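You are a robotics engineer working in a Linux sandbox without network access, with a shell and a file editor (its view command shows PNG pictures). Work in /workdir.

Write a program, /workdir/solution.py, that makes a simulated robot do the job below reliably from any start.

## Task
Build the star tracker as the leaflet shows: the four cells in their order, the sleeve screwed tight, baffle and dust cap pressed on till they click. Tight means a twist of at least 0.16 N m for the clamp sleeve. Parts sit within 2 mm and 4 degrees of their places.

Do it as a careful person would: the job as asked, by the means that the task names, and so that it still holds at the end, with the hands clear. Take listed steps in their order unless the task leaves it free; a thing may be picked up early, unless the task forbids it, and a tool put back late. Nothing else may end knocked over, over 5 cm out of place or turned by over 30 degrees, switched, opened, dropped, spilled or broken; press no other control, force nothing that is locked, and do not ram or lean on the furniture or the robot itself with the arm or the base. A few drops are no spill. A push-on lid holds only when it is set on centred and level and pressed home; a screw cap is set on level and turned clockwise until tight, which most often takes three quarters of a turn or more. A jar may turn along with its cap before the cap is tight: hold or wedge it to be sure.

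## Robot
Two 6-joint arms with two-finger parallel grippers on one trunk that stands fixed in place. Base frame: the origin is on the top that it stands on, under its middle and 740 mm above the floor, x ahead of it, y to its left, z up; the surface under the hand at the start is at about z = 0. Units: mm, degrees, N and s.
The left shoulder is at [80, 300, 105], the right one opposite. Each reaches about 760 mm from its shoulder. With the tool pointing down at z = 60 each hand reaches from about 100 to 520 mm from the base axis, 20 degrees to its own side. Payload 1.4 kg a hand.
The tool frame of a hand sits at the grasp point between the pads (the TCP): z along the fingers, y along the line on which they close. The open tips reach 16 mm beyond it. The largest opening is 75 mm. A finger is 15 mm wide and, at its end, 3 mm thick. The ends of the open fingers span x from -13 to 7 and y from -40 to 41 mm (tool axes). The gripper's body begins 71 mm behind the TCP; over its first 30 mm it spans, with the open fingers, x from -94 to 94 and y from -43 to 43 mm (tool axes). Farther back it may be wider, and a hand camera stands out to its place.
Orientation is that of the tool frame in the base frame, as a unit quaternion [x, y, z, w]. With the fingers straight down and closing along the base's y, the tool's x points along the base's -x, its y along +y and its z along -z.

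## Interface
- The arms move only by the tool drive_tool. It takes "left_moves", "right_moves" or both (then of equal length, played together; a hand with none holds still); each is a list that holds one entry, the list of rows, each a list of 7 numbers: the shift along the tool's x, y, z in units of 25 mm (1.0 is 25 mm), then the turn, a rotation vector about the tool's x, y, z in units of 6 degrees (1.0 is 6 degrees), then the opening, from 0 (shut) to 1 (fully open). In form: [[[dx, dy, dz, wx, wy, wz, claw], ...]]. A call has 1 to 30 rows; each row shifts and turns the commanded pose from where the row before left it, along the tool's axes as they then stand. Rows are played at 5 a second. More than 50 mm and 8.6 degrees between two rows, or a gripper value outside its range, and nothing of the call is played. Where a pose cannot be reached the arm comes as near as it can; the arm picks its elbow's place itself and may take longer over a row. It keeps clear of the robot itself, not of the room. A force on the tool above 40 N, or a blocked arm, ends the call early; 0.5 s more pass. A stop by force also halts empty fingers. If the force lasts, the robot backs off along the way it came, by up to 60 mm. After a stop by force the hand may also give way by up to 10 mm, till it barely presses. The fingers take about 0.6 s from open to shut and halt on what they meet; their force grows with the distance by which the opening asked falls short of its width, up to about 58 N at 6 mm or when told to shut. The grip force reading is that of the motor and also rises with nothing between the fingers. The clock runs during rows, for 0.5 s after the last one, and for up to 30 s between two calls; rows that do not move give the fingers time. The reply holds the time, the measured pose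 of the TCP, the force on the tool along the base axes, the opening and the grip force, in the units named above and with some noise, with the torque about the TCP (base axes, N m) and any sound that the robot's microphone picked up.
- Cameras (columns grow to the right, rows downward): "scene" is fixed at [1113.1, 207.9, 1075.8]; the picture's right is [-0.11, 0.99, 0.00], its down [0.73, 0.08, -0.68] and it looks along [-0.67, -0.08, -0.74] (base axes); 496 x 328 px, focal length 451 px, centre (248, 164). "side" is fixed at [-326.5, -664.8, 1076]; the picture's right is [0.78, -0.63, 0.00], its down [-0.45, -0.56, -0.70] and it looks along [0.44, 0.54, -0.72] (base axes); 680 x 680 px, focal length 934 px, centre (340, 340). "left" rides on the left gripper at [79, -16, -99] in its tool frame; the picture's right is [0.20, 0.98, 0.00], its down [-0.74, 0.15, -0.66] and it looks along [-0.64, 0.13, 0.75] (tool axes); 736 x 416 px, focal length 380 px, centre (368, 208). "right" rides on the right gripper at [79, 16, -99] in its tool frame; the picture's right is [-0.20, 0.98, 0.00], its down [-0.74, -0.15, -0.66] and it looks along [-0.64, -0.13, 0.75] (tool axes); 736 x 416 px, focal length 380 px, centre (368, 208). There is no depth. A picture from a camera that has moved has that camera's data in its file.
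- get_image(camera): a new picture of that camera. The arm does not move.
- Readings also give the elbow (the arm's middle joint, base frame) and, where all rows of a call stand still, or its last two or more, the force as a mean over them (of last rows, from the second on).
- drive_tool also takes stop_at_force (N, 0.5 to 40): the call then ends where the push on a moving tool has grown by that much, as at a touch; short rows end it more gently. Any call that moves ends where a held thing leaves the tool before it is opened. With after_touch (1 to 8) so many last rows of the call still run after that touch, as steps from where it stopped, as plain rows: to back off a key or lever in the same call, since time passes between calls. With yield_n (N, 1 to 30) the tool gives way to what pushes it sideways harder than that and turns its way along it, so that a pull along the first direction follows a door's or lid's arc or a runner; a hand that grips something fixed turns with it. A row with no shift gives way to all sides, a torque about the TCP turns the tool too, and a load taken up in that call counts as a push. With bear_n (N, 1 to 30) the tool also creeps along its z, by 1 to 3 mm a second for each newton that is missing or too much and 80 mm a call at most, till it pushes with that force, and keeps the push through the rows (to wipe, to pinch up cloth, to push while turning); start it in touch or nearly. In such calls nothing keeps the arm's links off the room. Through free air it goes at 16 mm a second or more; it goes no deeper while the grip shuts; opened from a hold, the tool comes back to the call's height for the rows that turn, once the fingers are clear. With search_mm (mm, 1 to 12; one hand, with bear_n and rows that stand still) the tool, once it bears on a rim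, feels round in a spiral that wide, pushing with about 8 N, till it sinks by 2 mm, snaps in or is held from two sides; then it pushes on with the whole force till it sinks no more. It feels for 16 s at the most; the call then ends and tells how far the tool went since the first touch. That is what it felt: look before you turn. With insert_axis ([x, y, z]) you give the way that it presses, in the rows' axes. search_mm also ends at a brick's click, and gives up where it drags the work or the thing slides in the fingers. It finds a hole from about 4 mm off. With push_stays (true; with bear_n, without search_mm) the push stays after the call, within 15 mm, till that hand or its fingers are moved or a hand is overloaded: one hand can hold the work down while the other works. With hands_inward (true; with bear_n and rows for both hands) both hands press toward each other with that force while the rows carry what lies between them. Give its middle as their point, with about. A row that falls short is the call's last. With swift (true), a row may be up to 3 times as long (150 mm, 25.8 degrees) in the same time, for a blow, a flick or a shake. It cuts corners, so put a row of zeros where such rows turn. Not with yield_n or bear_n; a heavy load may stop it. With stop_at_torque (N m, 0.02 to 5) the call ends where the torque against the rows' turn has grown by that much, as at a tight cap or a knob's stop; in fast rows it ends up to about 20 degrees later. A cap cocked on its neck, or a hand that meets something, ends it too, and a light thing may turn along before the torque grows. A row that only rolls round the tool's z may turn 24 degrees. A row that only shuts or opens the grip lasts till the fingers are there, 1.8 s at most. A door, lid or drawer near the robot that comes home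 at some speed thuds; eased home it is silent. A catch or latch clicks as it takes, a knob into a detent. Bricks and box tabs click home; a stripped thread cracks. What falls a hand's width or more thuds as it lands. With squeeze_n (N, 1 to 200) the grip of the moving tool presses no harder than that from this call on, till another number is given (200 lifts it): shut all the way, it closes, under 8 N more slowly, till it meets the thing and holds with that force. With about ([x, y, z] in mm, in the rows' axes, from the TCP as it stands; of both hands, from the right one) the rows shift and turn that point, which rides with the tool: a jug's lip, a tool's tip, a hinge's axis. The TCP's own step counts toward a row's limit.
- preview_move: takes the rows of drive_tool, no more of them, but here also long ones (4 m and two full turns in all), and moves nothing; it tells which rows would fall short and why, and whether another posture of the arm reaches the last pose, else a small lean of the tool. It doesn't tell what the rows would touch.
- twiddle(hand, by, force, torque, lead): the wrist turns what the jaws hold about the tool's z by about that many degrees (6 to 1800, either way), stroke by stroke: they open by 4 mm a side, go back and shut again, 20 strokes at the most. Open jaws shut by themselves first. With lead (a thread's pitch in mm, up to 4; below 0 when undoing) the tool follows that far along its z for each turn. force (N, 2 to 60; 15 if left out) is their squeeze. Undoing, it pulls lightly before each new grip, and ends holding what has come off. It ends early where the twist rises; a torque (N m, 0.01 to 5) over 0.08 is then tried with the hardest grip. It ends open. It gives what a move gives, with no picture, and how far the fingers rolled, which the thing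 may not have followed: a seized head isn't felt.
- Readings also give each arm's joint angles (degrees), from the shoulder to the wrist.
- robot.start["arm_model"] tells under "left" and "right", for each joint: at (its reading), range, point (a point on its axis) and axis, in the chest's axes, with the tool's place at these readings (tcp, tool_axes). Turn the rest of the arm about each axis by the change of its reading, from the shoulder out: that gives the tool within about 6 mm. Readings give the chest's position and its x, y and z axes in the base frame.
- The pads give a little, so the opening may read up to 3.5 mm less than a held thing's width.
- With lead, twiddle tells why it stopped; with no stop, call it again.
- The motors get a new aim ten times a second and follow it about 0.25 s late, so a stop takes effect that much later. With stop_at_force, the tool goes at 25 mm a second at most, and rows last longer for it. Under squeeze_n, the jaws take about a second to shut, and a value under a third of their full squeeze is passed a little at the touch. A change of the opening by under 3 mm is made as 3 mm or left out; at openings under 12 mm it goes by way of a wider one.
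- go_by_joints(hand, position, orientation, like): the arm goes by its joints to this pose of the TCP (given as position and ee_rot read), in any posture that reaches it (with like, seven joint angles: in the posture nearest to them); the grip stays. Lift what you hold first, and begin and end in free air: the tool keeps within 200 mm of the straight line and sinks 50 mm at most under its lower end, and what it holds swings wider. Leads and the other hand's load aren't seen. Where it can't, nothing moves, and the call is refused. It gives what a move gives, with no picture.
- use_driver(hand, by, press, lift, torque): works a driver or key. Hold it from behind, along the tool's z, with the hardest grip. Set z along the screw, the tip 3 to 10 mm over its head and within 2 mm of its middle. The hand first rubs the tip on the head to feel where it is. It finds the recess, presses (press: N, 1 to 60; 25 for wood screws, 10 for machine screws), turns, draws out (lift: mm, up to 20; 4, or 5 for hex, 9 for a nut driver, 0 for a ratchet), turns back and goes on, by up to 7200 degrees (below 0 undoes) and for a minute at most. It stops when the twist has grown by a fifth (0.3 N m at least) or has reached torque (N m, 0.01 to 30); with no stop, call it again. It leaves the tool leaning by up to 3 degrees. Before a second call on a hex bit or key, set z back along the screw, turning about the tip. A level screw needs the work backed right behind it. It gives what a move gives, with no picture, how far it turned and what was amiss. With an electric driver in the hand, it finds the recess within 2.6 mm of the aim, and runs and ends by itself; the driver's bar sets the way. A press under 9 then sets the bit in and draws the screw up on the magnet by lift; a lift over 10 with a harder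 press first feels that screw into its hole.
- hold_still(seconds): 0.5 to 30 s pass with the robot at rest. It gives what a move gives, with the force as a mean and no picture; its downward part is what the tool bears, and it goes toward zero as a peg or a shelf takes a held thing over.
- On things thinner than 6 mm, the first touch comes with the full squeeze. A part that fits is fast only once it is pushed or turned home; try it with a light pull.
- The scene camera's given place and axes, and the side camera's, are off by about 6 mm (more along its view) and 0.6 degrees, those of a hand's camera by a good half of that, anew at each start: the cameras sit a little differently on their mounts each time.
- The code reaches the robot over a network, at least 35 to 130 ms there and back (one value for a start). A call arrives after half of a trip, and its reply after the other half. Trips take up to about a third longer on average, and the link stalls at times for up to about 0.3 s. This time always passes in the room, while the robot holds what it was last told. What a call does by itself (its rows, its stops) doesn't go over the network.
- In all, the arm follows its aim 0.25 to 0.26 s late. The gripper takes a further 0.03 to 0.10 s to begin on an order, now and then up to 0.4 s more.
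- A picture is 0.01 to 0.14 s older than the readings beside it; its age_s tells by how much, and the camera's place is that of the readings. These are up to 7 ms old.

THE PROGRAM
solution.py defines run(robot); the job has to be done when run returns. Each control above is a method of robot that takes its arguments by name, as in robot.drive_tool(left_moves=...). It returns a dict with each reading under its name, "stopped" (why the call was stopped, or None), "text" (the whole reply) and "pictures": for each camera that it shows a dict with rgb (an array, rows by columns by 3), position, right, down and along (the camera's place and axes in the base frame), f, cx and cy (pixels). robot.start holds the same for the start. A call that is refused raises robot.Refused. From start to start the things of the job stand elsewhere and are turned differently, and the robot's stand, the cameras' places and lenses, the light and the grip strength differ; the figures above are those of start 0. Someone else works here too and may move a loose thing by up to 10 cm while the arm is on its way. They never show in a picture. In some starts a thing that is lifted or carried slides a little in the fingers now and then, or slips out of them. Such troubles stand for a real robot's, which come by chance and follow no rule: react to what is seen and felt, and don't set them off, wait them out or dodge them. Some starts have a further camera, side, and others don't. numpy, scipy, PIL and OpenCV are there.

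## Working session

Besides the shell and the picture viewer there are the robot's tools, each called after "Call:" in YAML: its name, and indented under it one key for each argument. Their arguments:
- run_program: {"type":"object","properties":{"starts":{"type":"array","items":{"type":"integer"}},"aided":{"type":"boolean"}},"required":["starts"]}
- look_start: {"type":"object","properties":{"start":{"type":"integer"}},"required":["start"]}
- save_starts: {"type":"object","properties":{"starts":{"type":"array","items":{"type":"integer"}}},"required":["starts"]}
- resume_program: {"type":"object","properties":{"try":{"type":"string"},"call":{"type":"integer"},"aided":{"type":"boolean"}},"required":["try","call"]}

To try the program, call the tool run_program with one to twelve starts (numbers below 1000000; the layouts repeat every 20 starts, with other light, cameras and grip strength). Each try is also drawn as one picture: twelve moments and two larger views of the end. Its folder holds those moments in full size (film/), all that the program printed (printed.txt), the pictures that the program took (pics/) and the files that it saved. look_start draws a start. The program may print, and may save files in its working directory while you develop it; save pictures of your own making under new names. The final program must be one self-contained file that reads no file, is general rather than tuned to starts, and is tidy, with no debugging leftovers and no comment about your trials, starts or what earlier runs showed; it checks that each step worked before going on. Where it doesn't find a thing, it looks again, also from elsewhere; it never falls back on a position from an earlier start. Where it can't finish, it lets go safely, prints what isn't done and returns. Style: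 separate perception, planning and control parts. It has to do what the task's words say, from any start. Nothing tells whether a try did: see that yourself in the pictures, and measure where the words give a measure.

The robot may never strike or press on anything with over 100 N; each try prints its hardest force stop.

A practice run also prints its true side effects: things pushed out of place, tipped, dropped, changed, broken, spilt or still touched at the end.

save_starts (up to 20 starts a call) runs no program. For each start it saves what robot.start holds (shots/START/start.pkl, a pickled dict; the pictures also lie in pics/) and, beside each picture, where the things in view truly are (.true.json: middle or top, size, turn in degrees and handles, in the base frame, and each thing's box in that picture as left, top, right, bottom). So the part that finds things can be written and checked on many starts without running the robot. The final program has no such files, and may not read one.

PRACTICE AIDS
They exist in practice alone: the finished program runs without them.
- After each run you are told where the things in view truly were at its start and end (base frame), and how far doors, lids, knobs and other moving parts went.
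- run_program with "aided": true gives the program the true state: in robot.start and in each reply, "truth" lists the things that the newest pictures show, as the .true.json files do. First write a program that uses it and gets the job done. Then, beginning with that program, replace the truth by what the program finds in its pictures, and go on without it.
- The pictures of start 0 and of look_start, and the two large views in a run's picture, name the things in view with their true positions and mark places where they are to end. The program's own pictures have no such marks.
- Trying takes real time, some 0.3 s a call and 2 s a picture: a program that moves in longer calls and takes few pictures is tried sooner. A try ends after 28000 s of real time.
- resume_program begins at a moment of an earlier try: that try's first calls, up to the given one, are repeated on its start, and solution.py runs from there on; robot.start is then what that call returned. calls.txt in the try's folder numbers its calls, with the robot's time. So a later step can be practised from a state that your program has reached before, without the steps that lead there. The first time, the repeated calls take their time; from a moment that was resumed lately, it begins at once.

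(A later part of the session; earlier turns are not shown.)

View /workdir/dev/v/scenes0.png

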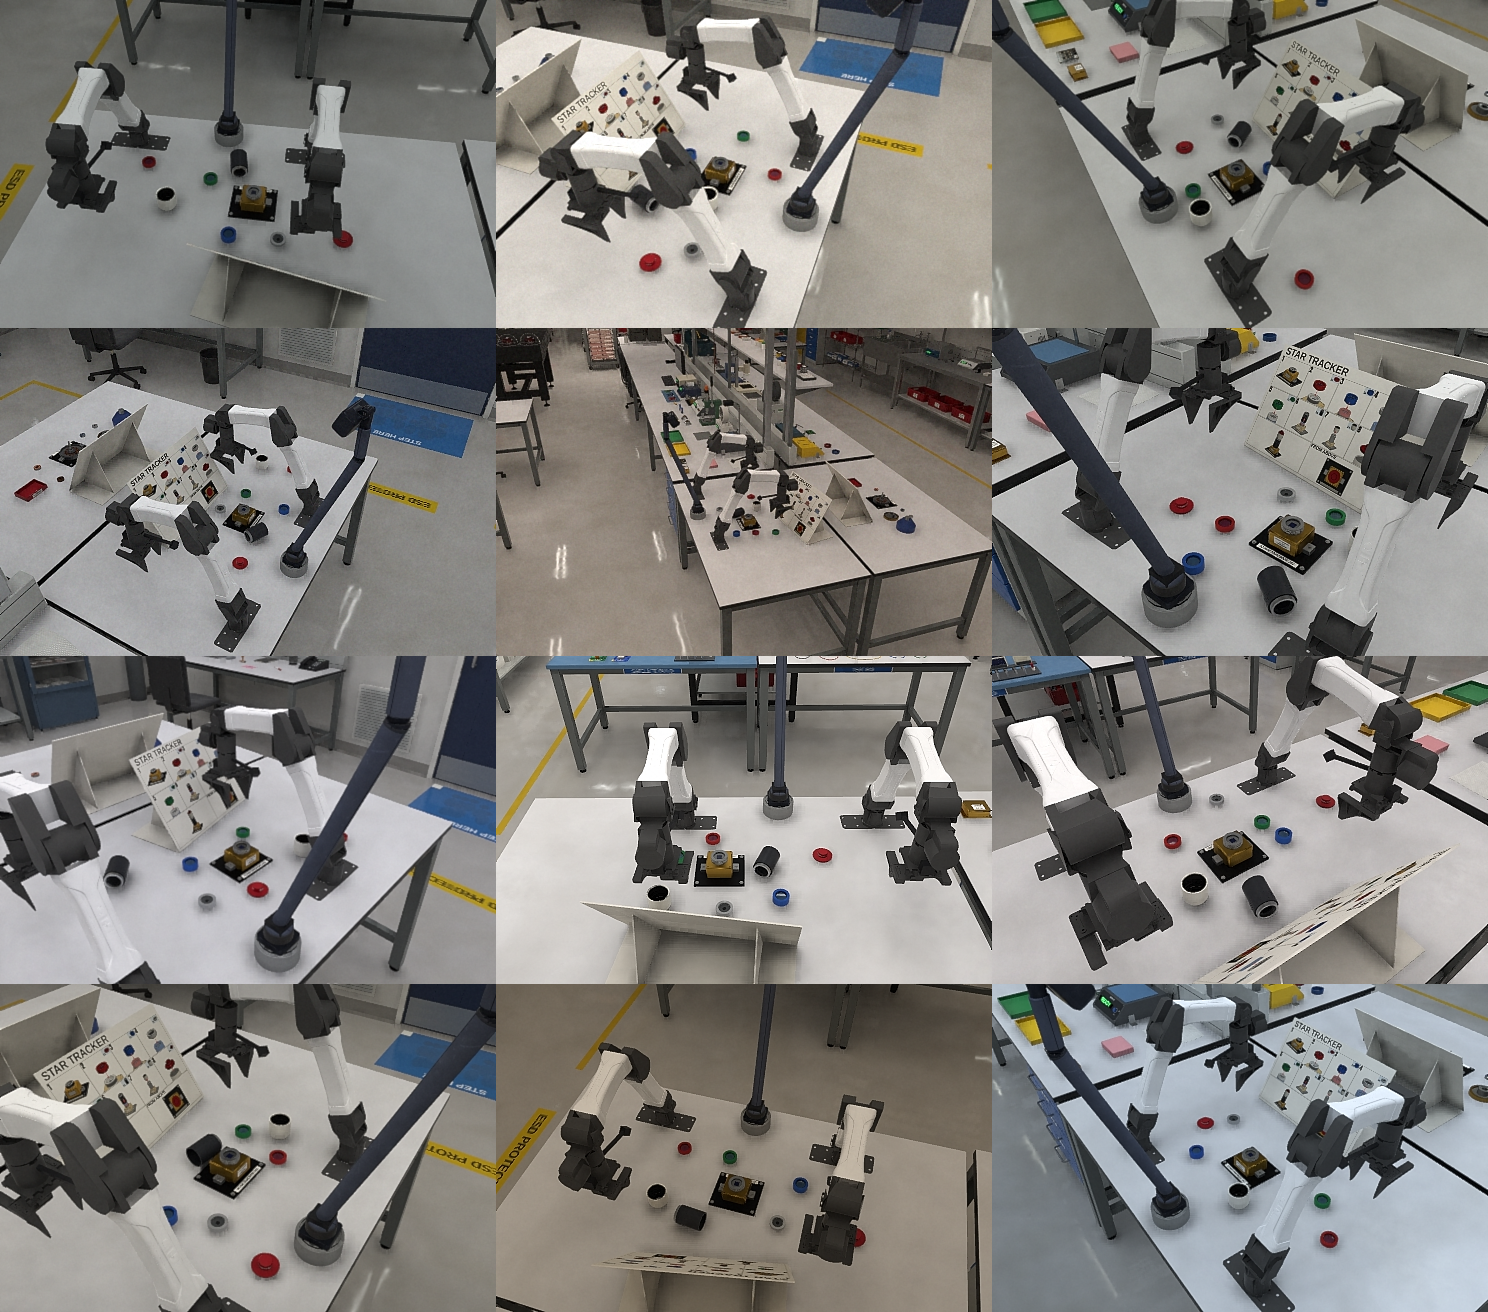

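View /workdir/dev/v/leaf0.png

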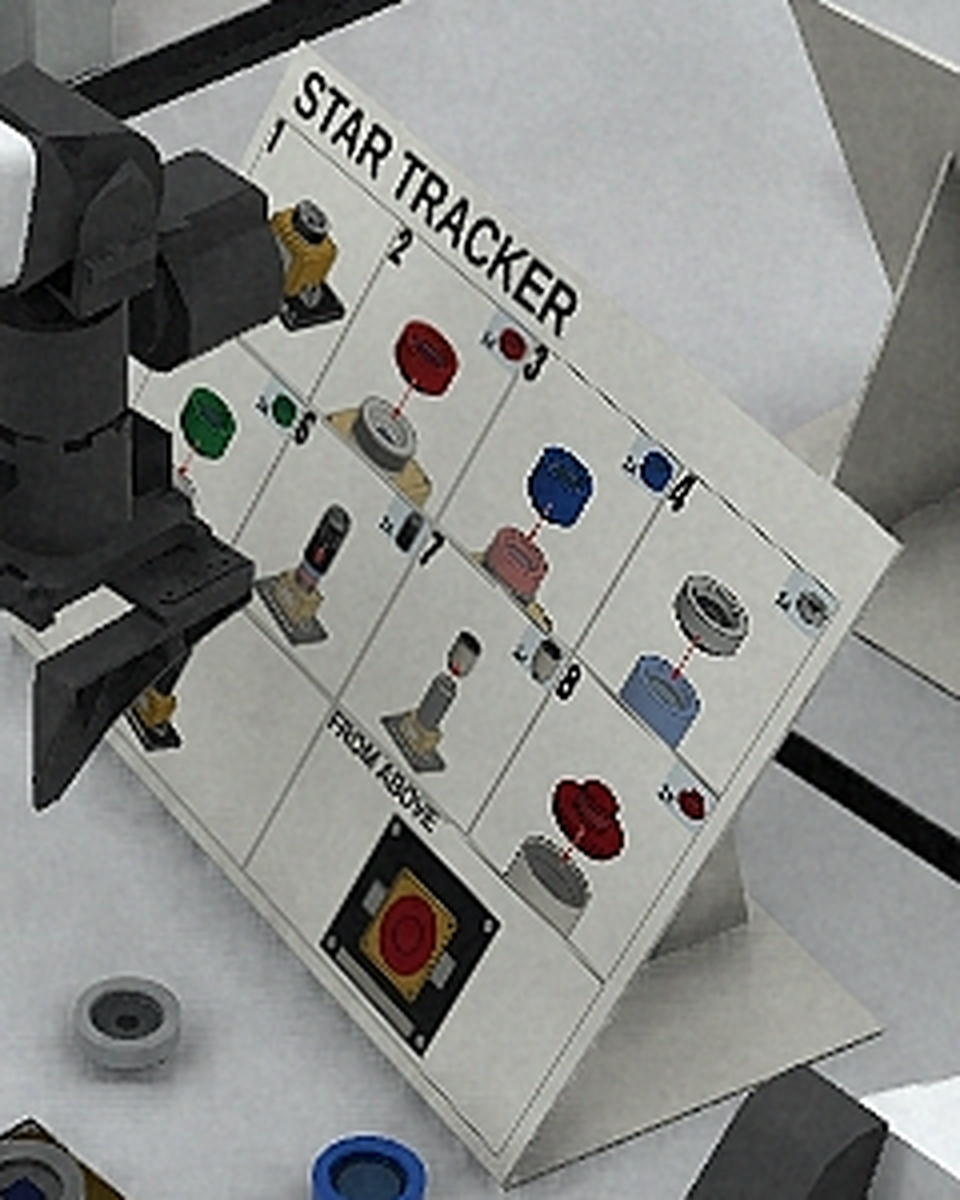

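```bash
cd /workdir; cat > dev/leaf.py <<'E'
import json,pickle,numpy as np,cv2
from PIL import Image
W,H=320,220
out=np.zeros((H*4,W*5,3),np.uint8)
for s in range(20):
    t=json.load(open(f'shots/{s}/pics/000_scene.true.json'))['things']
    d=pickle.load(open(f'shots/{s}/start.pkl','rb'))
    L=[x for x in t if x['name']=='leaflet'][0]
    c=np.array(L['centre']);a=np.radians(L['yaw'])
    ex=np.array([np.cos(a),np.sin(a),0]);ey=np.array([-np.sin(a),np.cos(a),0])
    bot=c-ey*96;bot[2]=0;top=c+ey*30;top[2]=265
    u,v=np.meshgrid(np.linspace(-220,220,W),np.linspace(1.05,-0.05,H))
    P=bot+u[...,None]*ex+v[...,None]*(top-bot)
    best=None
    for n in ['scene','side']:
        p=d['pictures'][n]
        q=P-p['position']
        z=q@p['along'];x=q@p['right']/z*p['f']+p['cx'];y=q@p['down']/z*p['f']+p['cy']
        ar=(x[0,-1]-x[0,0])*(y[-1,0]-y[0,0])-(y[0,-1]-y[0,0])*(x[-1,0]-x[0,0])
        if best is None or ar>best[0]: best=(ar,cv2.remap(p['rgb'],x.astype(np.float32),y.astype(np.float32),cv2.INTER_CUBIC))
    out[s//5*H:(s//5+1)*H,s%5*W:(s%5+1)*W]=best[1]
Image.fromarray(out).save('dev/v/leafs.png')
E
python3 dev/leaf.py
```

```text
(no output)
```

View /workdir/dev/v/leafs.png

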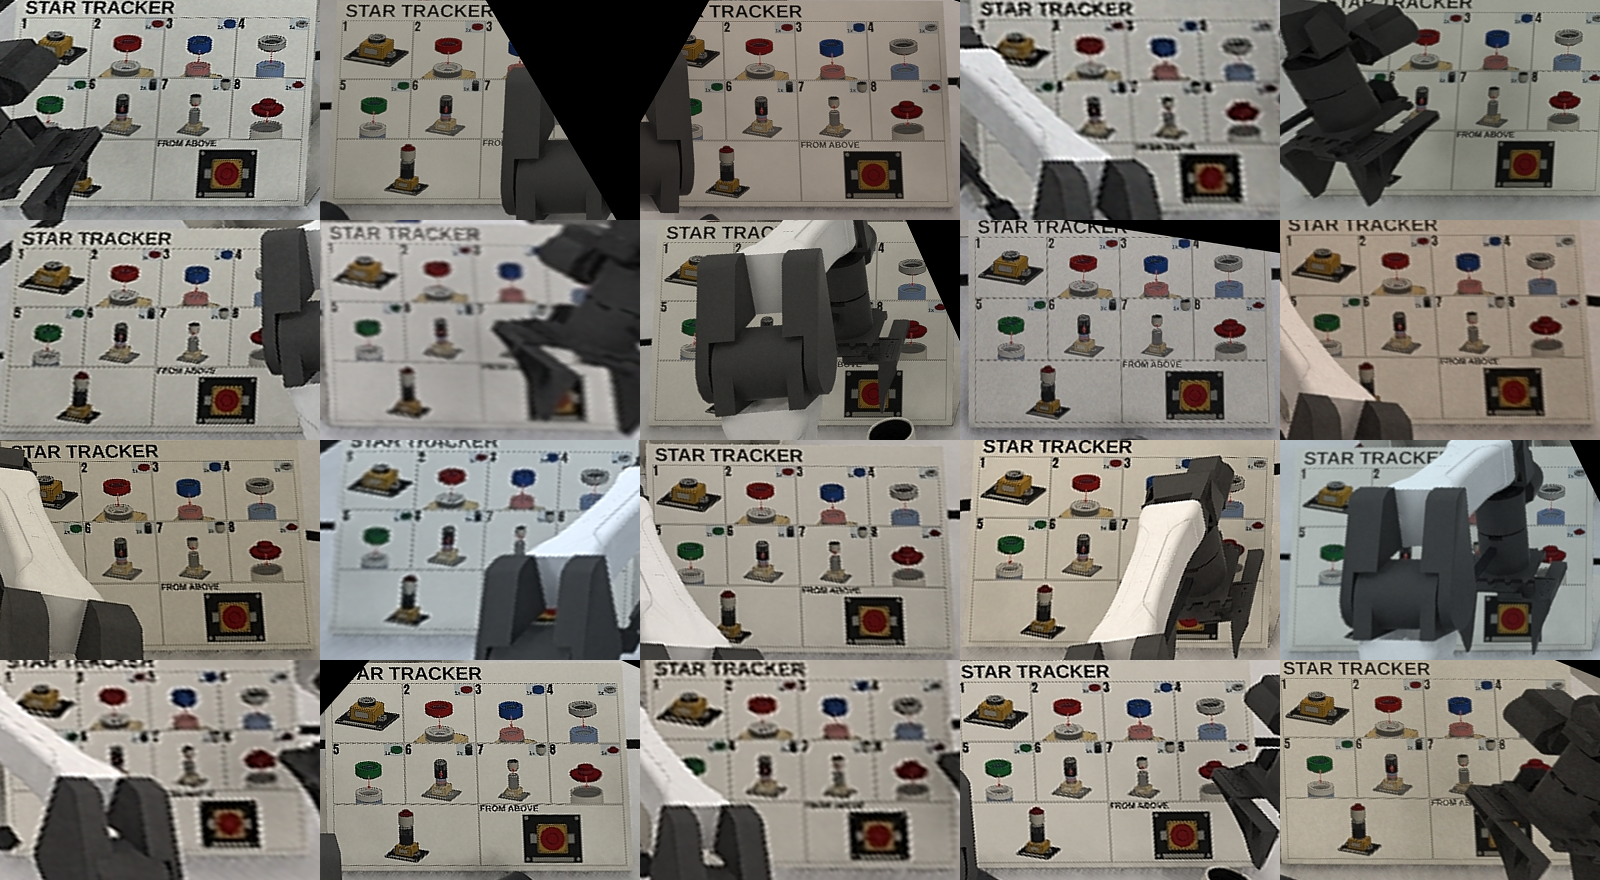

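Call:
look_start:
  start: 8

```text
t: 0.0
left_position: [400.0, 291.7, 115.5]
left_ee_rot: [-0.004, 1.0, -0.01, 0.003]
left_ft_force: [0.4, -0.9, 0.2]
left_moment: [0.0, 0.02, 0.02]
left_finger_gap: 74.9
left_gripper_force: 0.1
left_joint angles: [0.6, 24.8, 0.0, 76.4, 78.5, 88.8, 1.1]
left_elbow: [190.9, 299.0, 345.0]
right_position: [400.2, -293.2, 122.5]
right_ee_rot: [0.003, 1.0, 0.01, -0.003]
right_ft_force: [0.3, 0.4, 0.3]
right_moment: [-0.01, 0.0, 0.0]
right_finger_gap: 74.9
right_gripper_force: 0.1
right_joint angles: [0.5, 25.5, 0.0, 73.9, 80.9, 88.9, 0.8]
right_elbow: [194.0, -298.8, 343.0]
chest position: [0.1, -0.1, 104.9]
chest axes: [[1.0, 0.0, 0.0], [0.0, 1.0, 0.0], [0.0, 0.0, 1.0]]
pictures: runs/002_start8/pics/000_scene.png, runs/002_start8/pics/000_right.png, runs/002_start8/pics/000_left.png, runs/002_start8/pics/000_side.png
```

```bash
cd /workdir; python3 -c "
from PIL import Image
im=Image.new('RGB',(736*2,416*3))
for i,(s,c) in enumerate([(6,'right'),(12,'right'),(10,'left'),(18,'right'),(7,'right'),(11,'left')]):
    im.paste(Image.open(f'shots/{s}/pics/000_{c}.png'),(i%2*736,i//2*416))
im.save('dev/v/a.png')
"
```

```text
(no output)
```

View /workdir/dev/v/a.png

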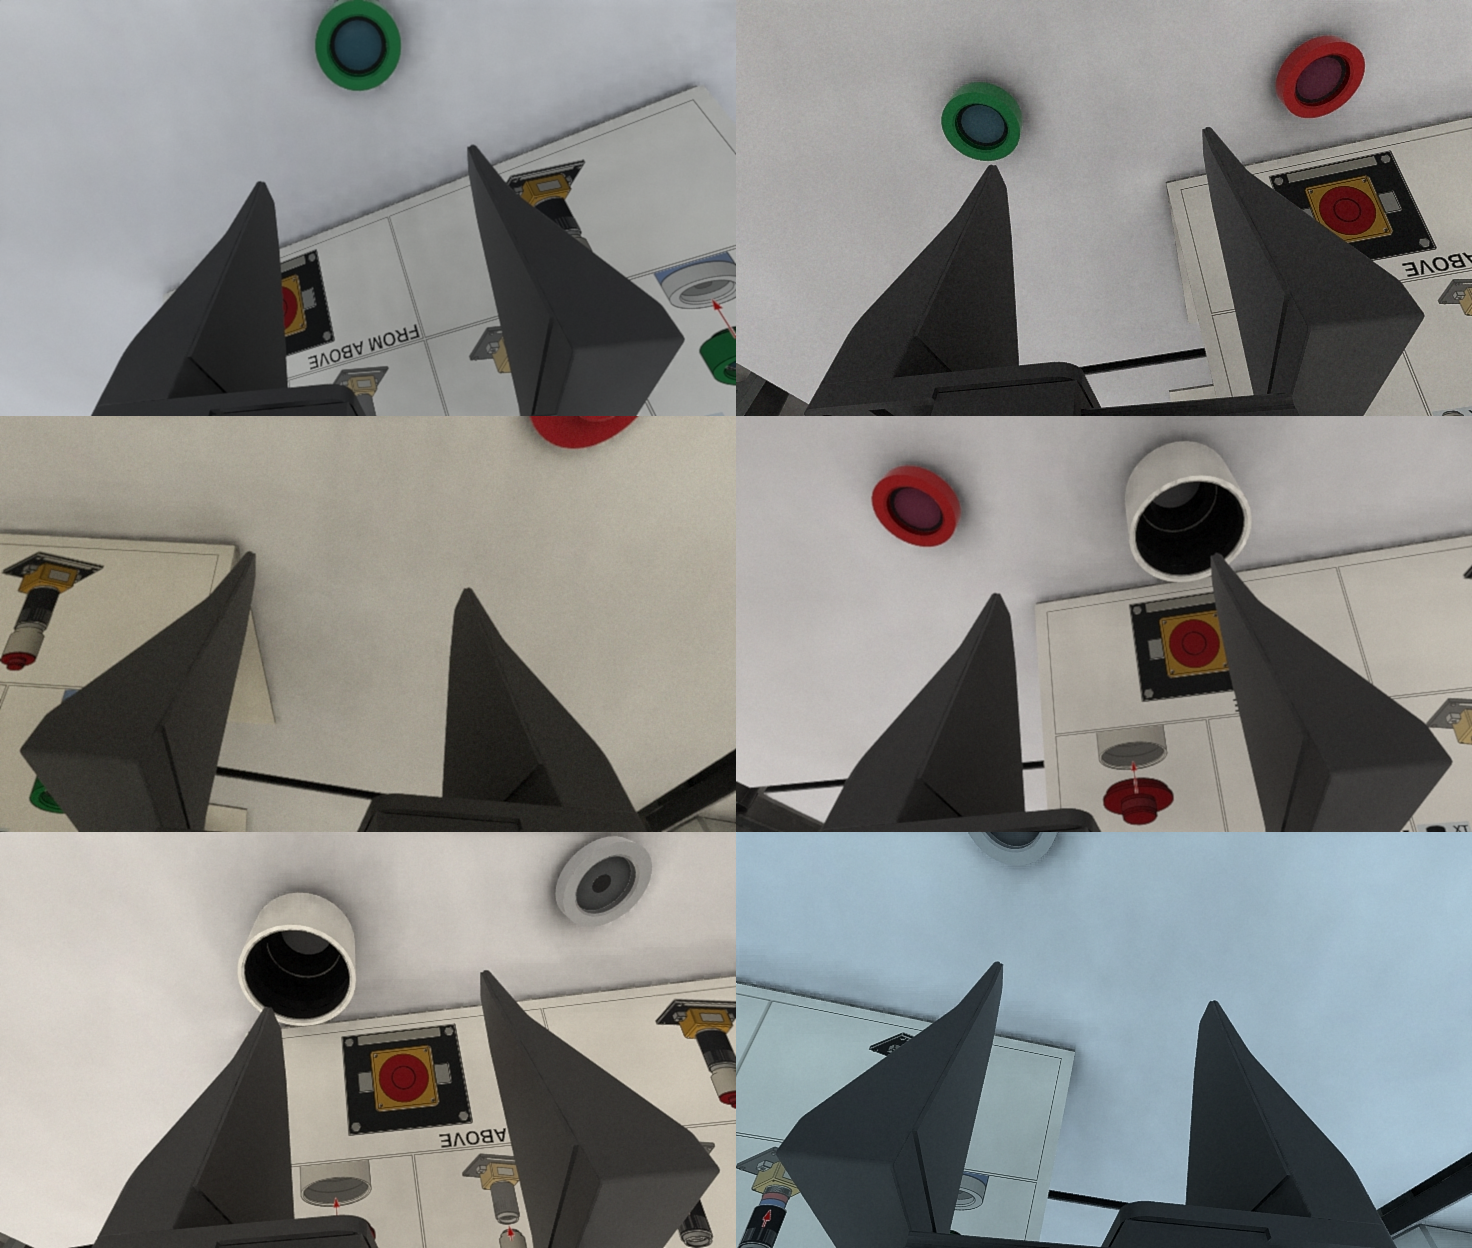

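View /workdir/runs/002_start8/pics/000_side.png

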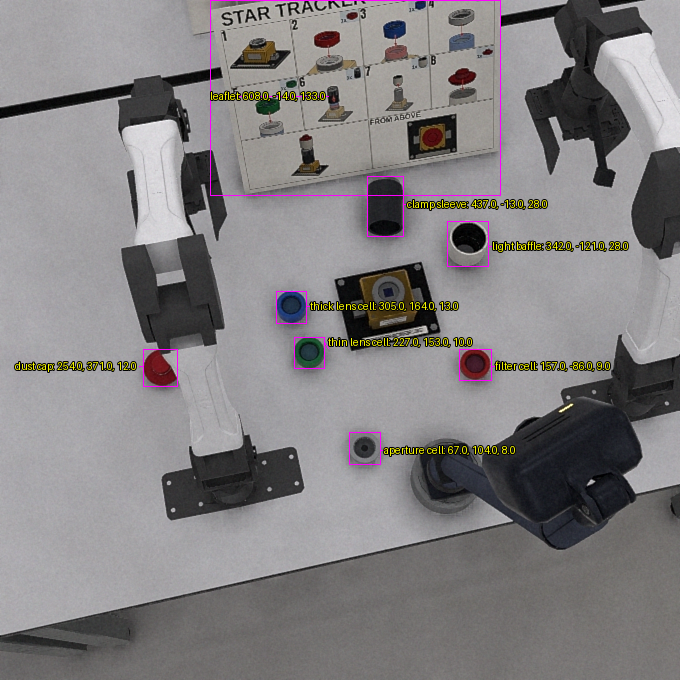

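```bash
cd /workdir; python3 -c "
from PIL import Image
im=Image.new('RGB',(680*2,680*2))
for i,s in enumerate([5,12,16,19]):
    im.paste(Image.open(f'shots/{s}/pics/000_side.png').resize((680,680)),(i%2*680,i//2*680))
im.save('dev/v/a.png')
"
```

```text
(no output)
```

View /workdir/dev/v/a.png

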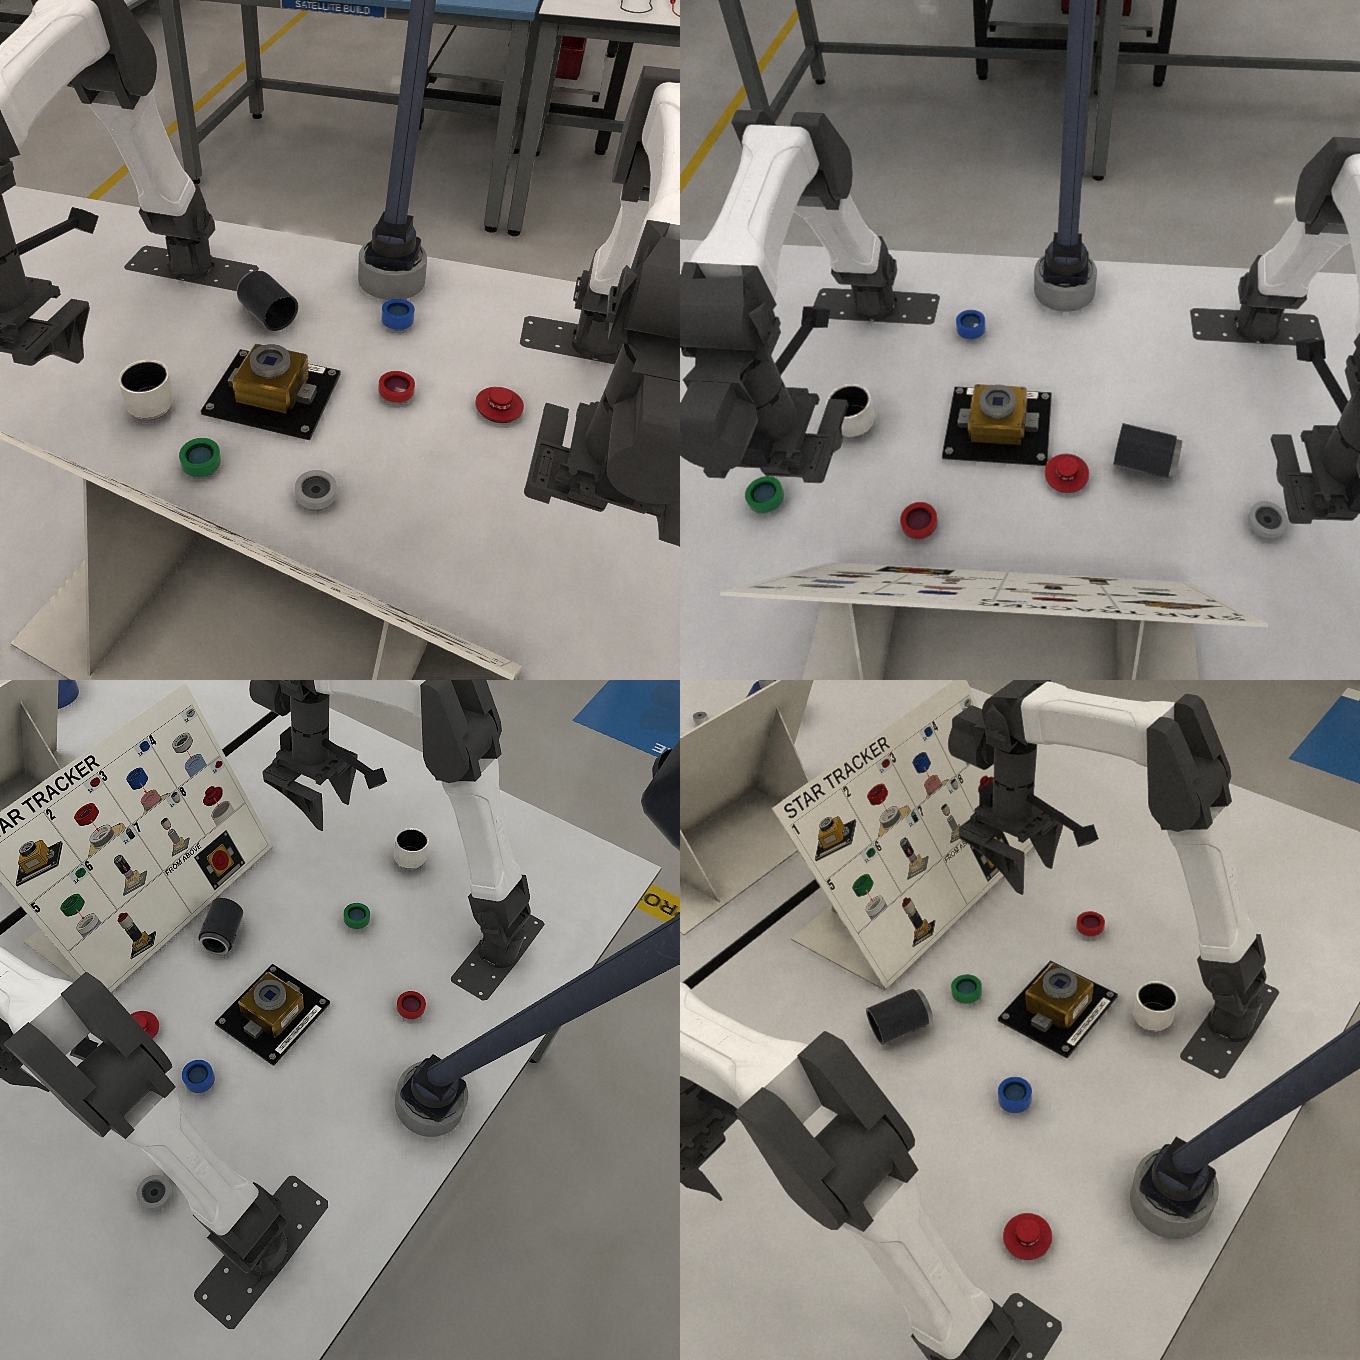

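```bash
cd /workdir; cat > dev/kin.py <<'E'
import numpy as np
from scipy.spatial.transform import Rotation as Rot
def rotv(v): return Rot.from_rotvec(v).as_matrix()
def pose(R,p):
    T=np.eye(4);T[:3,:3]=R;T[:3,3]=p;return T
J=[0,1,3,4,5,6]
class Kin:
    def __init__(s,m,chest=(0,0,105)):
        s.q0=np.array(m['at'])[J];s.rng=np.array(m['range'])[J]
        s.pt=np.array(m['point'])[J]+chest;ax=np.array(m['axis'])[J];s.ax=ax/np.linalg.norm(ax,axis=1)[:,None]
        u,_,vt=np.linalg.svd(np.array(m['tool_axes']).T)
        s.T0=pose(u@vt,np.array(m['tcp'])+chest)
    def chain(s,q):
        T=np.eye(4);out=[]
        for i in range(6):
            out.append((T[:3,:3]@s.pt[i]+T[:3,3],T[:3,:3]@s.ax[i]))
            R=rotv(s.ax[i]*np.radians(q[i]-s.q0[i]))
            T=T@pose(R,s.pt[i]-R@s.pt[i])
        return T@s.T0,out
    def fk(s,q): return s.chain(q)[0]
    def jac(s,q):
        T,o=s.chain(q)
        return T,np.array([np.r_[np.cross(a,T[:3,3]-p),a] for p,a in o]).T
    def ik(s,T,q=None,lim=True):
        q=s.q0.copy() if q is None else np.array(q,float)
        W=np.array([1,1,1,200,200,200.])
        for it in range(60):
            F,Jm=s.jac(q)
            e=np.r_[T[:3,3]-F[:3,3],Rot.from_matrix(T[:3,:3]@F[:3,:3].T).as_rotvec()]*W
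            if np.linalg.norm(e)<0.02:break
            A=Jm*W[:,None]
            dq=np.degrees(np.linalg.solve(A.T@A+25*np.eye(6),A.T@e))
            dq*=min(1,25/np.abs(dq).max())
            q=q+dq
            if lim:q=np.clip(q,s.rng[:,0],s.rng[:,1])
        return q,np.linalg.norm(e)
E
cat > dev/t1.py <<'E'
import pickle,sys;sys.path.insert(0,'dev')
from kin import *
d=pickle.load(open('shots/0/start.pkl','rb'))
k=Kin(d['arm_model']['left'])
print(d['arm_model']['left']['tool_axes'],Rot.from_quat(d['left_ee_rot']).as_matrix().round(3))
D=np.diag([-1.,1,-1])
for tilt in [0,10,20,45,90]:
  print('tilt',tilt)
  for r in range(60,700,40):
    R=rotv([0,-np.radians(tilt),0])@D
    ok=[]
    q=None
    for z in range(0,500,10):
        q1,e=k.ik(pose(R,[60+r,300,z]),q,lim=False)
        if e<0.5:q=q1
        if e<0.5 and (q1>=k.rng[:,0]).all() and (q1<=k.rng[:,1]).all(): ok.append(z)
    if ok:print('  ',r,ok[0],ok[-1],end=';')
  print()
E
python3 dev/t1.py
```

```text
[[-1.0, -0.0092, -0.0005], [-0.0091, 0.9997, -0.0229], [0.0007, -0.0229, -0.9997]] [[-1.    -0.008  0.   ]
 [-0.008  1.    -0.022]
 [ 0.    -0.022 -1.   ]]
tilt 0
   60 0 120;   100 0 140;   140 0 160;   180 0 170;   220 0 180;   260 0 170;   300 0 160;   340 0 150;   380 0 120;   420 0 90;   460 0 30;
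tilt 10
   60 0 130;   100 0 160;   140 0 190;   180 0 200;   220 0 210;   260 0 210;   300 0 210;   340 0 200;   380 0 180;   420 0 150;   460 0 110;   500 0 40;
tilt 20
   60 0 140;   100 0 190;   140 0 220;   180 0 240;   220 0 250;   260 0 260;   300 0 250;   340 0 250;   380 0 230;   420 0 210;   460 0 180;   500 0 130;   540 0 50;
tilt 45
   60 110 230;   100 70 290;   140 0 320;   180 0 350;   220 0 360;   260 0 370;   300 0 370;   340 0 370;   380 0 360;   420 0 340;   460 0 320;   500 0 290;   540 0 250;   580 0 200;   620 0 130;   660 0 30;
tilt 90
   60 320 490;   100 310 490;   140 280 490;   180 250 490;   300 140 490;   340 100 490;   380 80 490;   420 70 490;   460 50 490;   500 20 490;   540 0 490;   580 0 460;   620 0 430;   660 0 380;
```

```bash
cd /workdir; cat > dev/t2.py <<'E'
import pickle,json,numpy as np,cv2
for s in range(20):
    d=pickle.load(open(f'shots/{s}/start.pkl','rb'))
    res=[]
    for n in ['scene','side']:
        p=d['pictures'][n]
        X,Y=np.meshgrid(np.arange(150,420,2.),np.arange(-400,400,2.))
        P=np.stack([X,Y,X*0+35],-1)
        q=P-p['position']
        z=q@p['along'];x=q@p['right']/z*p['f']+p['cx'];y=q@p['down']/z*p['f']+p['cy']
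        im=cv2.remap(p['rgb'],x.astype(np.float32),y.astype(np.float32),cv2.INTER_LINEAR)
        h=cv2.cvtColor(im,cv2.COLOR_RGB2HSV)
        m=(h[...,0]>10)&(h[...,0]<30)&(h[...,1]>140)&(h[...,2]>40)
        if m.sum()>50: res.append((int(np.median(X[m])),int(np.median(Y[m])),int(m.sum())))
    print(s,res)
E
python3 dev/t2.py
cat > solution.py <<'E'
import sys,os,pickle,time
import numpy as np
from scipy.spatial.transform import Rotation as Rot
def run(robot):
    print(os.getcwd(), os.listdir('.'), os.path.exists('/workdir/dev/kin.py'))
    print(robot.start.keys()); print(robot.start['truth'])
    def show(r): print(r['t'],r['left_position'],r['left_ee_rot'],r['left_ft_force'],r['left_finger_gap'],r['stopped'],list(r['pictures']))
    z=[0,0,0,0,0,0,1]
    r=robot.drive_tool(left_moves=[[z]]);print(r['text']);print(r.keys())
    for i in range(3): show(robot.drive_tool(left_moves=[[z]]))
    for i in range(6): show(robot.drive_tool(left_moves=[[[0,0,-0.08,0,0,0,1]]]))
    for i in range(6): show(robot.drive_tool(left_moves=[[[0,0,0.08,0,0,0,1]]]))
    for i in range(6): show(robot.drive_tool(left_moves=[[[0.08,0,0,0,0,0,1]]]))
    for i in range(6): show(robot.drive_tool(left_moves=[[[-0.08,0,0,0,0,0,1]]]))
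    for i in range(6): show(robot.drive_tool(left_moves=[[[0,0.08,0,0,0,0,1]]]))
    for i in range(6): show(robot.drive_tool(left_moves=[[[0,-0.08,0,0,0,0,1]]]))
    show(robot.drive_tool(left_moves=[[[1,0,0,0,0,0,1]]*4]))
    show(robot.drive_tool(left_moves=[[z]]))
    show(robot.drive_tool(left_moves=[[[-1,0,0,0,0,0,1]]*4]))
    show(robot.drive_tool(left_moves=[[z]]))
    r=robot.preview_move(left_moves=[[[0,0,-8,0,0,0,1]]]);print(r)
    r=robot.get_image(camera='left');print(r.keys(),r['text'])
E
```

```text
0 [(310, 130, 844), (274, 108, 948)]
1 [(274, -42, 949), (268, -90, 886)]
2 [(218, -58, 766), (214, -20, 849)]
3 [(266, -126, 860), (302, -128, 1043)]
4 [(250, -238, 1222), (294, -200, 1279)]
5 [(256, -90, 927), (298, -74, 1272)]
6 [(264, -156, 1031), (290, -170, 651)]
7 [(306, -184, 1082), (260, -164, 502)]
8 [(296, -2, 1136), (266, 26, 745)]
9 [(268, -48, 998), (270, -70, 891)]
10 [(280, 36, 717), (262, 30, 748)]
11 [(290, 8, 734), (312, 24, 1054)]
12 [(262, -60, 715), (298, -78, 1036)]
13 [(258, 12, 570), (266, -40, 776)]
14 [(254, -52, 929), (260, -102, 901)]
15 [(238, -16, 1049), (248, -24, 1118)]
16 [(262, 6, 641), (262, 34, 740)]
17 [(216, -20, 731), (256, -28, 1048)]
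18 [(260, -158, 1318), (266, -150, 1077)]
19 [(296, -180, 679), (276, -154, 907)]
```

Call:
run_program:
  starts: [8]
  aided: true

```text
start 8: the program ran to its end; ended at 37 s after 46 calls; force stops 0; side effects: none; picture: runs/003_start8/film.png
truly, at the start (base frame, mm): filter cell middle [157.0, -86.0, 9.0], turned -26.0 degrees; thick lens cell middle [305.0, 164.0, 13.0], turned 146.0 degrees; aperture cell middle [67.0, 104.0, 8.0], turned 106.0 degrees; thin lens cell middle [227.0, 153.0, 10.0], turned 166.0 degrees; clamp sleeve middle [437.0, -13.0, 28.0], turned 167.0 degrees; light baffle middle [342.0, -121.0, 28.0], turned -145.0 degrees; dust cap middle [254.0, 371.0, 12.0], turned -12.0 degrees; leaflet middle [608.0, -14.0, 133.0], turned -91.0 degrees
truly, at the end (base frame, mm): filter cell middle [157.0, -86.0, 9.0], turned -26.0 degrees; thick lens cell middle [305.0, 164.0, 13.0], turned 146.0 degrees; aperture cell middle [67.0, 104.0, 8.0], turned 106.0 degrees; thin lens cell middle [227.0, 153.0, 10.0], turned 166.0 degrees; clamp sleeve middle [437.0, -13.0, 28.0], turned 167.0 degrees; light baffle middle [342.0, -121.0, 28.0], turned -145.0 degrees; dust cap middle [254.0, 371.0, 12.0], turned -12.0 degrees; leaflet middle [608.0, -14.0, 133.0], turned -91.0 degrees
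.6] [-0.008, 1.0, -0.01, 0.002] [-3.7, -1.5, -1.9] 74.9 None []
27.9 [396.0, 300.4, 116.7] [-0.008, 1.0, -0.01, 0.002] [-3.5, -1.0, -0.7] 74.9 None []
28.8 [396.1, 300.0, 116.7] [-0.007, 1.0, -0.01, 0.002] [-4.1, -0.5, -2.6] 74.9 None []
29.5 [396.0, 298.8, 116.9] [-0.005, 1.0, -0.01, 0.002] [-3.8, 0.7, -1.3] 74.9 None []
30.3 [396.1, 298.5, 116.9] [-0.005, 1.0, -0.01, 0.002] [-4.6, -0.1, -1.7] 74.9 None []
31.1 [396.3, 297.4, 116.8] [-0.004, 1.0, -0.01, 0.002] [-4.1, 0.1, -1.8] 74.9 None []
31.9 [396.4, 295.4, 116.8] [-0.002, 1.0, -0.01, 0.002] [-3.8, 0.1, -1.0] 74.9 None []
33.3 [297.6, 293.7, 115.6] [-0.001, 1.0, -0.01, -0.015] [2.2, 1.0, 1.3] 74.9 None []
34.1 [299.3, 293.6, 115.1] [-0.001, 1.0, -0.011, -0.01] [3.3, 0.5, 0.7] 74.9 None []
35.6 [402.3, 293.0, 116.6] [-0.001, 1.0, -0.011, 0.017] [-5.4, 0.4, -2.0] 74.9 None []
36.4 [400.8, 292.9, 117.4] [-0.001, 1.0, -0.011, 0.015] [-6.1, 0.9, -2.7] 74.9 None []
{'stopped': None, 'text': 'left hand would fall short: row 1 (row 1: joint 4 at its end (1 is at the shoulder); short by 161.0 mm and 0.0 degrees; no clear posture reaches the last pose from here)', 'left hand would fall short': 'row 1 (row 1: joint 4 at its end (1 is at the shoulder); short by 161.0 mm and 0.0 degrees; no clear posture reaches the last pose from here)', 'truth': [{'name': 'filter cell', 'centre': [157.0, -86.0, 9.0], 'size': [45.0, 45.0, 17.0], 'yaw': -26.0, 'tilt': 0, 'foot_top_z': [0.0, 17.0]}, {'name': 'thick lens cell', 'centre': [305.0, 164.0, 13.0], 'size': [45.0, 45.0, 25.0], 'yaw': 146.0, 'tilt': 0, 'foot_top_z': [0.0, 25.0]}, {'name': 'aperture cell', 'centre': [67.0, 104.0, 8.0], 'size': [45.0, 45.0, 16.0], 'yaw': 106.0, 'tilt': 0, 'foot_top_z': [0.0, 16.0]}, {'name': 'thin lens cell', 'centre': [227.0, 153.0, 10.0], 'size': [45.0, 45.0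, 20.0], 'yaw': 166.0, 'tilt': 0, 'foot_top_z': [0.0, 20.0]}, {'name': 'clamp sleeve', 'centre': [437.0, -13.0, 28.0], 'size': [56.0, 56.0, 79.0], 'yaw': 167.0, 'tilt': 90, 'foot_top_z': [0.0, 56.0]}, {'name': 'light baffle', 'centre': [342.0, -121.0, 28.0], 'size': [58.0, 58.0, 56.0], 'yaw': -145.0, 'tilt': 0, 'foot_top_z': [0.0, 56.0]}, {'name': 'dust cap', 'centre': [254.0, 371.0, 12.0], 'size': [58.0, 58.0, 23.0], 'yaw': -12.0, 'tilt': 0, 'foot_top_z': [0.0, 23.0]}, {'name': 'leaflet', 'centre': [608.0, -14.0, 133.0], 'size': [420.0, 193.0, 265.0], 'yaw': -91.0, 'tilt': 0, 'foot_top_z': [0.0, 265.0]}], 'pictures': {}}
dict_keys(['stopped', 'text', 'taken', 'truth', 'pictures']) taken
```

```bash
cd /workdir; ls -R runs/003_start8 | head -40; cut -c1-260 runs/003_start8/printed.txt | head -75; head -5 runs/003_start8/calls.txt
```

```text
runs/003_start8:
calls.txt
film
film.png
pics
printed.txt
solution.py

runs/003_start8/film:
00_0s.png
01_6s.png
02_6s.png
03_11s.png
04_17s.png
05_17s.png
06_22s.png
07_22s.png
08_28s.png
09_33s.png
10_33s.png
11_37s.png

runs/003_start8/pics:
000_left.json
000_left.png
000_right.json
000_right.png
000_scene.json
000_scene.png
000_side.json
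000_side.png
052_left.json
052_left.png
/workdir/runs/003_start8 ['.link', 'solution.py', 'printed.txt', 'pics'] True
dict_keys(['stopped', 'text', 't', 'left_position', 'left_ee_rot', 'left_ft_force', 'left_moment', 'left_finger_gap', 'left_gripper_force', 'left_joint angles', 'left_elbow', 'right_position', 'right_ee_rot', 'right_ft_force', 'right_moment', 'right_finger_gap
[{'name': 'filter cell', 'centre': [157.0, -86.0, 9.0], 'size': [45.0, 45.0, 17.0], 'yaw': -26.0, 'tilt': 0, 'foot_top_z': [0.0, 17.0]}, {'name': 'thick lens cell', 'centre': [305.0, 164.0, 13.0], 'size': [45.0, 45.0, 25.0], 'yaw': 146.0, 'tilt': 0, 'foot_top_
t: 0.8
left_position: [400.1, 291.4, 115.4]
left_ee_rot: [-0.004, 1.0, -0.01, 0.003]
left_ft_force: [-0.1, 0.1, -0.1]
left_mean force: [-0.01, -0.11, 0.21]
left_moment: [0.01, -0.03, 0.0]
left_finger_gap: 74.9
left_gripper_force: 0.1
left_joint angles: [0.7, 24.8, 0.0, 76.4, 78.4, 88.8, 1.1]
left_elbow: [191.0, 298.1, 344.9]
right_position: [400.3, -293.0, 122.5]
right_ee_rot: [0.003, 1.0, 0.01, -0.003]
right_ft_force: [-0.4, -0.1, 0.3]
right_mean force: [-0.03, -0.07, 0.48]
right_moment: [-0.04, 0.0, 0.0]
right_finger_gap: 74.9
right_gripper_force: 0.0
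right_joint angles: [0.5, 25.5, 0.0, 73.9, 80.8, 88.9, 0.8]
right_elbow: [194.0, -298.8, 343.0]
left joints allow a turn about the tool's z of: [120.0, -120.0]
chest position: [0.1, -0.1, 104.9]
chest axes: [[1.0, 0.0, 0.0], [0.0, 1.0, 0.0], [0.0, 0.0, 1.0]]
dict_keys(['stopped', 'text', 't', 'left_position', 'left_ee_rot', 'left_ft_force', 'left_mean force', 'left_moment', 'left_finger_gap', 'left_gripper_force', 'left_joint angles', 'left_elbow', 'right_position', 'right_ee_rot', 'right_ft_force', 'right_mean fo
1.6 [400.1, 291.4, 115.4] [-0.004, 1.0, -0.01, 0.003] [-0.5, 0.4, 0.6] 74.9 None []
2.4 [400.1, 291.4, 115.4] [-0.004, 1.0, -0.01, 0.003] [0.1, 0.3, -0.8] 74.9 None []
3.2 [400.1, 291.4, 115.4] [-0.004, 1.0, -0.01, 0.003] [0.4, -0.3, 0.2] 74.9 None []
4.0 [399.8, 291.2, 115.5] [-0.003, 1.0, -0.01, 0.003] [-1.7, -1.0, -1.7] 74.9 None []
4.8 [399.5, 291.5, 115.7] [-0.004, 1.0, -0.01, 0.002] [-3.4, 0.2, -0.8] 74.9 None []
5.6 [400.7, 291.9, 117.1] [-0.004, 1.0, -0.01, 0.005] [-3.3, -0.1, -2.6] 74.9 None []
6.4 [400.4, 291.6, 118.4] [-0.004, 1.0, -0.01, 0.004] [-3.1, -0.9, -1.6] 74.9 None []
7.2 [401.2, 291.3, 121.9] [-0.004, 1.0, -0.01, 0.005] [-3.1, -0.1, -3.9] 74.9 None []
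8.0 [400.5, 291.5, 122.8] [-0.004, 1.0, -0.01, 0.005] [-3.1, 0.5, -2.5] 74.9 None []
8.8 [400.6, 291.3, 122.8] [-0.003, 1.0, -0.01, 0.005] [-3.1, -0.5, -2.0] 74.9 None []
9.6 [400.9, 291.2, 122.7] [-0.003, 1.0, -0.01, 0.005] [-1.4, 0.4, -1.2] 74.9 None []
10.4 [401.1, 291.2, 122.5] [-0.003, 1.0, -0.01, 0.005] [-1.5, 0.8, -0.9] 74.9 None []
11.2 [401.4, 291.5, 122.4] [-0.004, 1.0, -0.01, 0.006] [0.9, 0.6, 0.7] 74.9 None []
12.0 [401.6, 291.6, 122.3] [-0.004, 1.0, -0.01, 0.007] [1.6, 0.0, 1.5] 74.9 None []
12.8 [399.9, 291.3, 120.6] [-0.003, 1.0, -0.01, 0.003] [2.1, -0.3, 1.2] 74.9 None []
13.6 [397.2, 291.4, 117.8] [-0.004, 1.0, -0.01, -0.004] [3.5, -0.1, 1.7] 74.9 None []
14.4 [394.7, 291.1, 115.1] [-0.004, 1.0, -0.011, -0.009] [3.4, -0.8, 1.5] 74.9 None []
15.2 [392.7, 291.3, 112.5] [-0.004, 1.0, -0.011, -0.012] [4.7, -0.1, 1.5] 74.9 None []
16.0 [390.5, 291.5, 110.0] [-0.004, 1.0, -0.011, -0.017] [5.9, 0.1, 1.0] 74.9 None []
16.8 [389.0, 291.3, 108.7] [-0.004, 1.0, -0.01, -0.017] [6.8, 0.2, 1.4] 74.9 None []
17.6 [387.9, 291.3, 110.0] [-0.004, 1.0, -0.011, -0.015] [6.2, -0.5, 2.0] 74.9 None []
18.4 [387.8, 291.1, 109.9] [-0.004, 1.0, -0.011, -0.015] [3.9, 0.0, 0.7] 74.9 None []
19.2 [387.7, 291.4, 109.9] [-0.004, 1.0, -0.011, -0.016] [1.0, -0.3, 0.1] 74.9 None []
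20.0 [387.7, 291.6, 109.9] [-0.005, 1.0, -0.011, -0.016] [0.2, -0.7, -1.4] 74.9 None []
20.8 [390.2, 291.5, 112.0] [-0.004, 1.0, -0.01, -0.011] [-3.5, -0.7, -2.0] 74.9 None []
21.6 [392.3, 291.8, 114.1] [-0.004, 1.0, -0.011, -0.006] [-3.0, -0.9, -1.9] 74.9 None []
22.4 [394.6, 291.5, 116.1] [-0.004, 1.0, -0.01, -0.001] [-4.3, 0.2, -1.9] 74.9 None []
23.2 [395.1, 292.2, 116.1] [-0.004, 1.0, -0.01, 0.0] [-3.6, 0.8, -2.2] 74.9 None []
23.9 [395.6, 292.5, 116.5] [-0.005, 1.0, -0.01, 0.001] [-4.9, 0.1, -1.6] 74.9 None []
24.8 [395.5, 294.4, 116.4] [-0.007, 1.0, -0.01, 0.001] [-5.5, -0.6, -1.5] 74.9 None []
25.5 [395.8, 295.8, 116.5] [-0.008, 1.0, -0.01, 0.001] [-5.1, 0.0, -1.9] 74.9 None []
26.4 [395.7, 298.1, 116.5] [-0.008, 1.0, -0.01, 0.001] [-3.9, -0.6, -2.0] 74.9 None []
27.1 [396.0, 300.5, 116.6] [-0.008, 1.0, -0.01, 0.002] [-3.7, -1.5, -1.9] 74.9 None []
27.9 [396.0, 300.4, 116.7] [-0.008, 1.0, -0.01, 0.002] [-3.5, -1.0, -0.7] 74.9 None []
28.8 [396.1, 300.0, 116.7] [-0.007, 1.0, -0.01, 0.002] [-4.1, -0.5, -2.6] 74.9 None []
29.5 [396.0, 298.8, 116.9] [-0.005, 1.0, -0.01, 0.002] [-3.8, 0.7, -1.3] 74.9 None []
30.3 [396.1, 298.5, 116.9] [-0.005, 1.0, -0.01, 0.002] [-4.6, -0.1, -1.7] 74.9 None []
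31.1 [396.3, 297.4, 116.8] [-0.004, 1.0, -0.01, 0.002] [-4.1, 0.1, -1.8] 74.9 None []
31.9 [396.4, 295.4, 116.8] [-0.002, 1.0, -0.01, 0.002] [-3.8, 0.1, -1.0] 74.9 None []
33.3 [297.6, 293.7, 115.6] [-0.001, 1.0, -0.01, -0.015] [2.2, 1.0, 1.3] 74.9 None []
34.1 [299.3, 293.6, 115.1] [-0.001, 1.0, -0.011, -0.01] [3.3, 0.5, 0.7] 74.9 None []
35.6 [402.3, 293.0, 116.6] [-0.001, 1.0, -0.011, 0.017] [-5.4, 0.4, -2.0] 74.9 None []
36.4 [400.8, 292.9, 117.4] [-0.001, 1.0, -0.011, 0.015] [-6.1, 0.9, -2.7] 74.9 None []
{'stopped': None, 'text': 'left hand would fall short: row 1 (row 1: joint 4 at its end (1 is at the shoulder); short by 161.0 mm and 0.0 degrees; no clear posture reaches the last pose from here)', 'left hand would fall short': 'row 1 (row 1: joint 4 at its e
dict_keys(['stopped', 'text', 'taken', 'truth', 'pictures']) taken
1 0.8 s drive_tool
2 1.6 s drive_tool
3 2.4 s drive_tool
4 3.2 s drive_tool
5 4.0 s drive_tool
```

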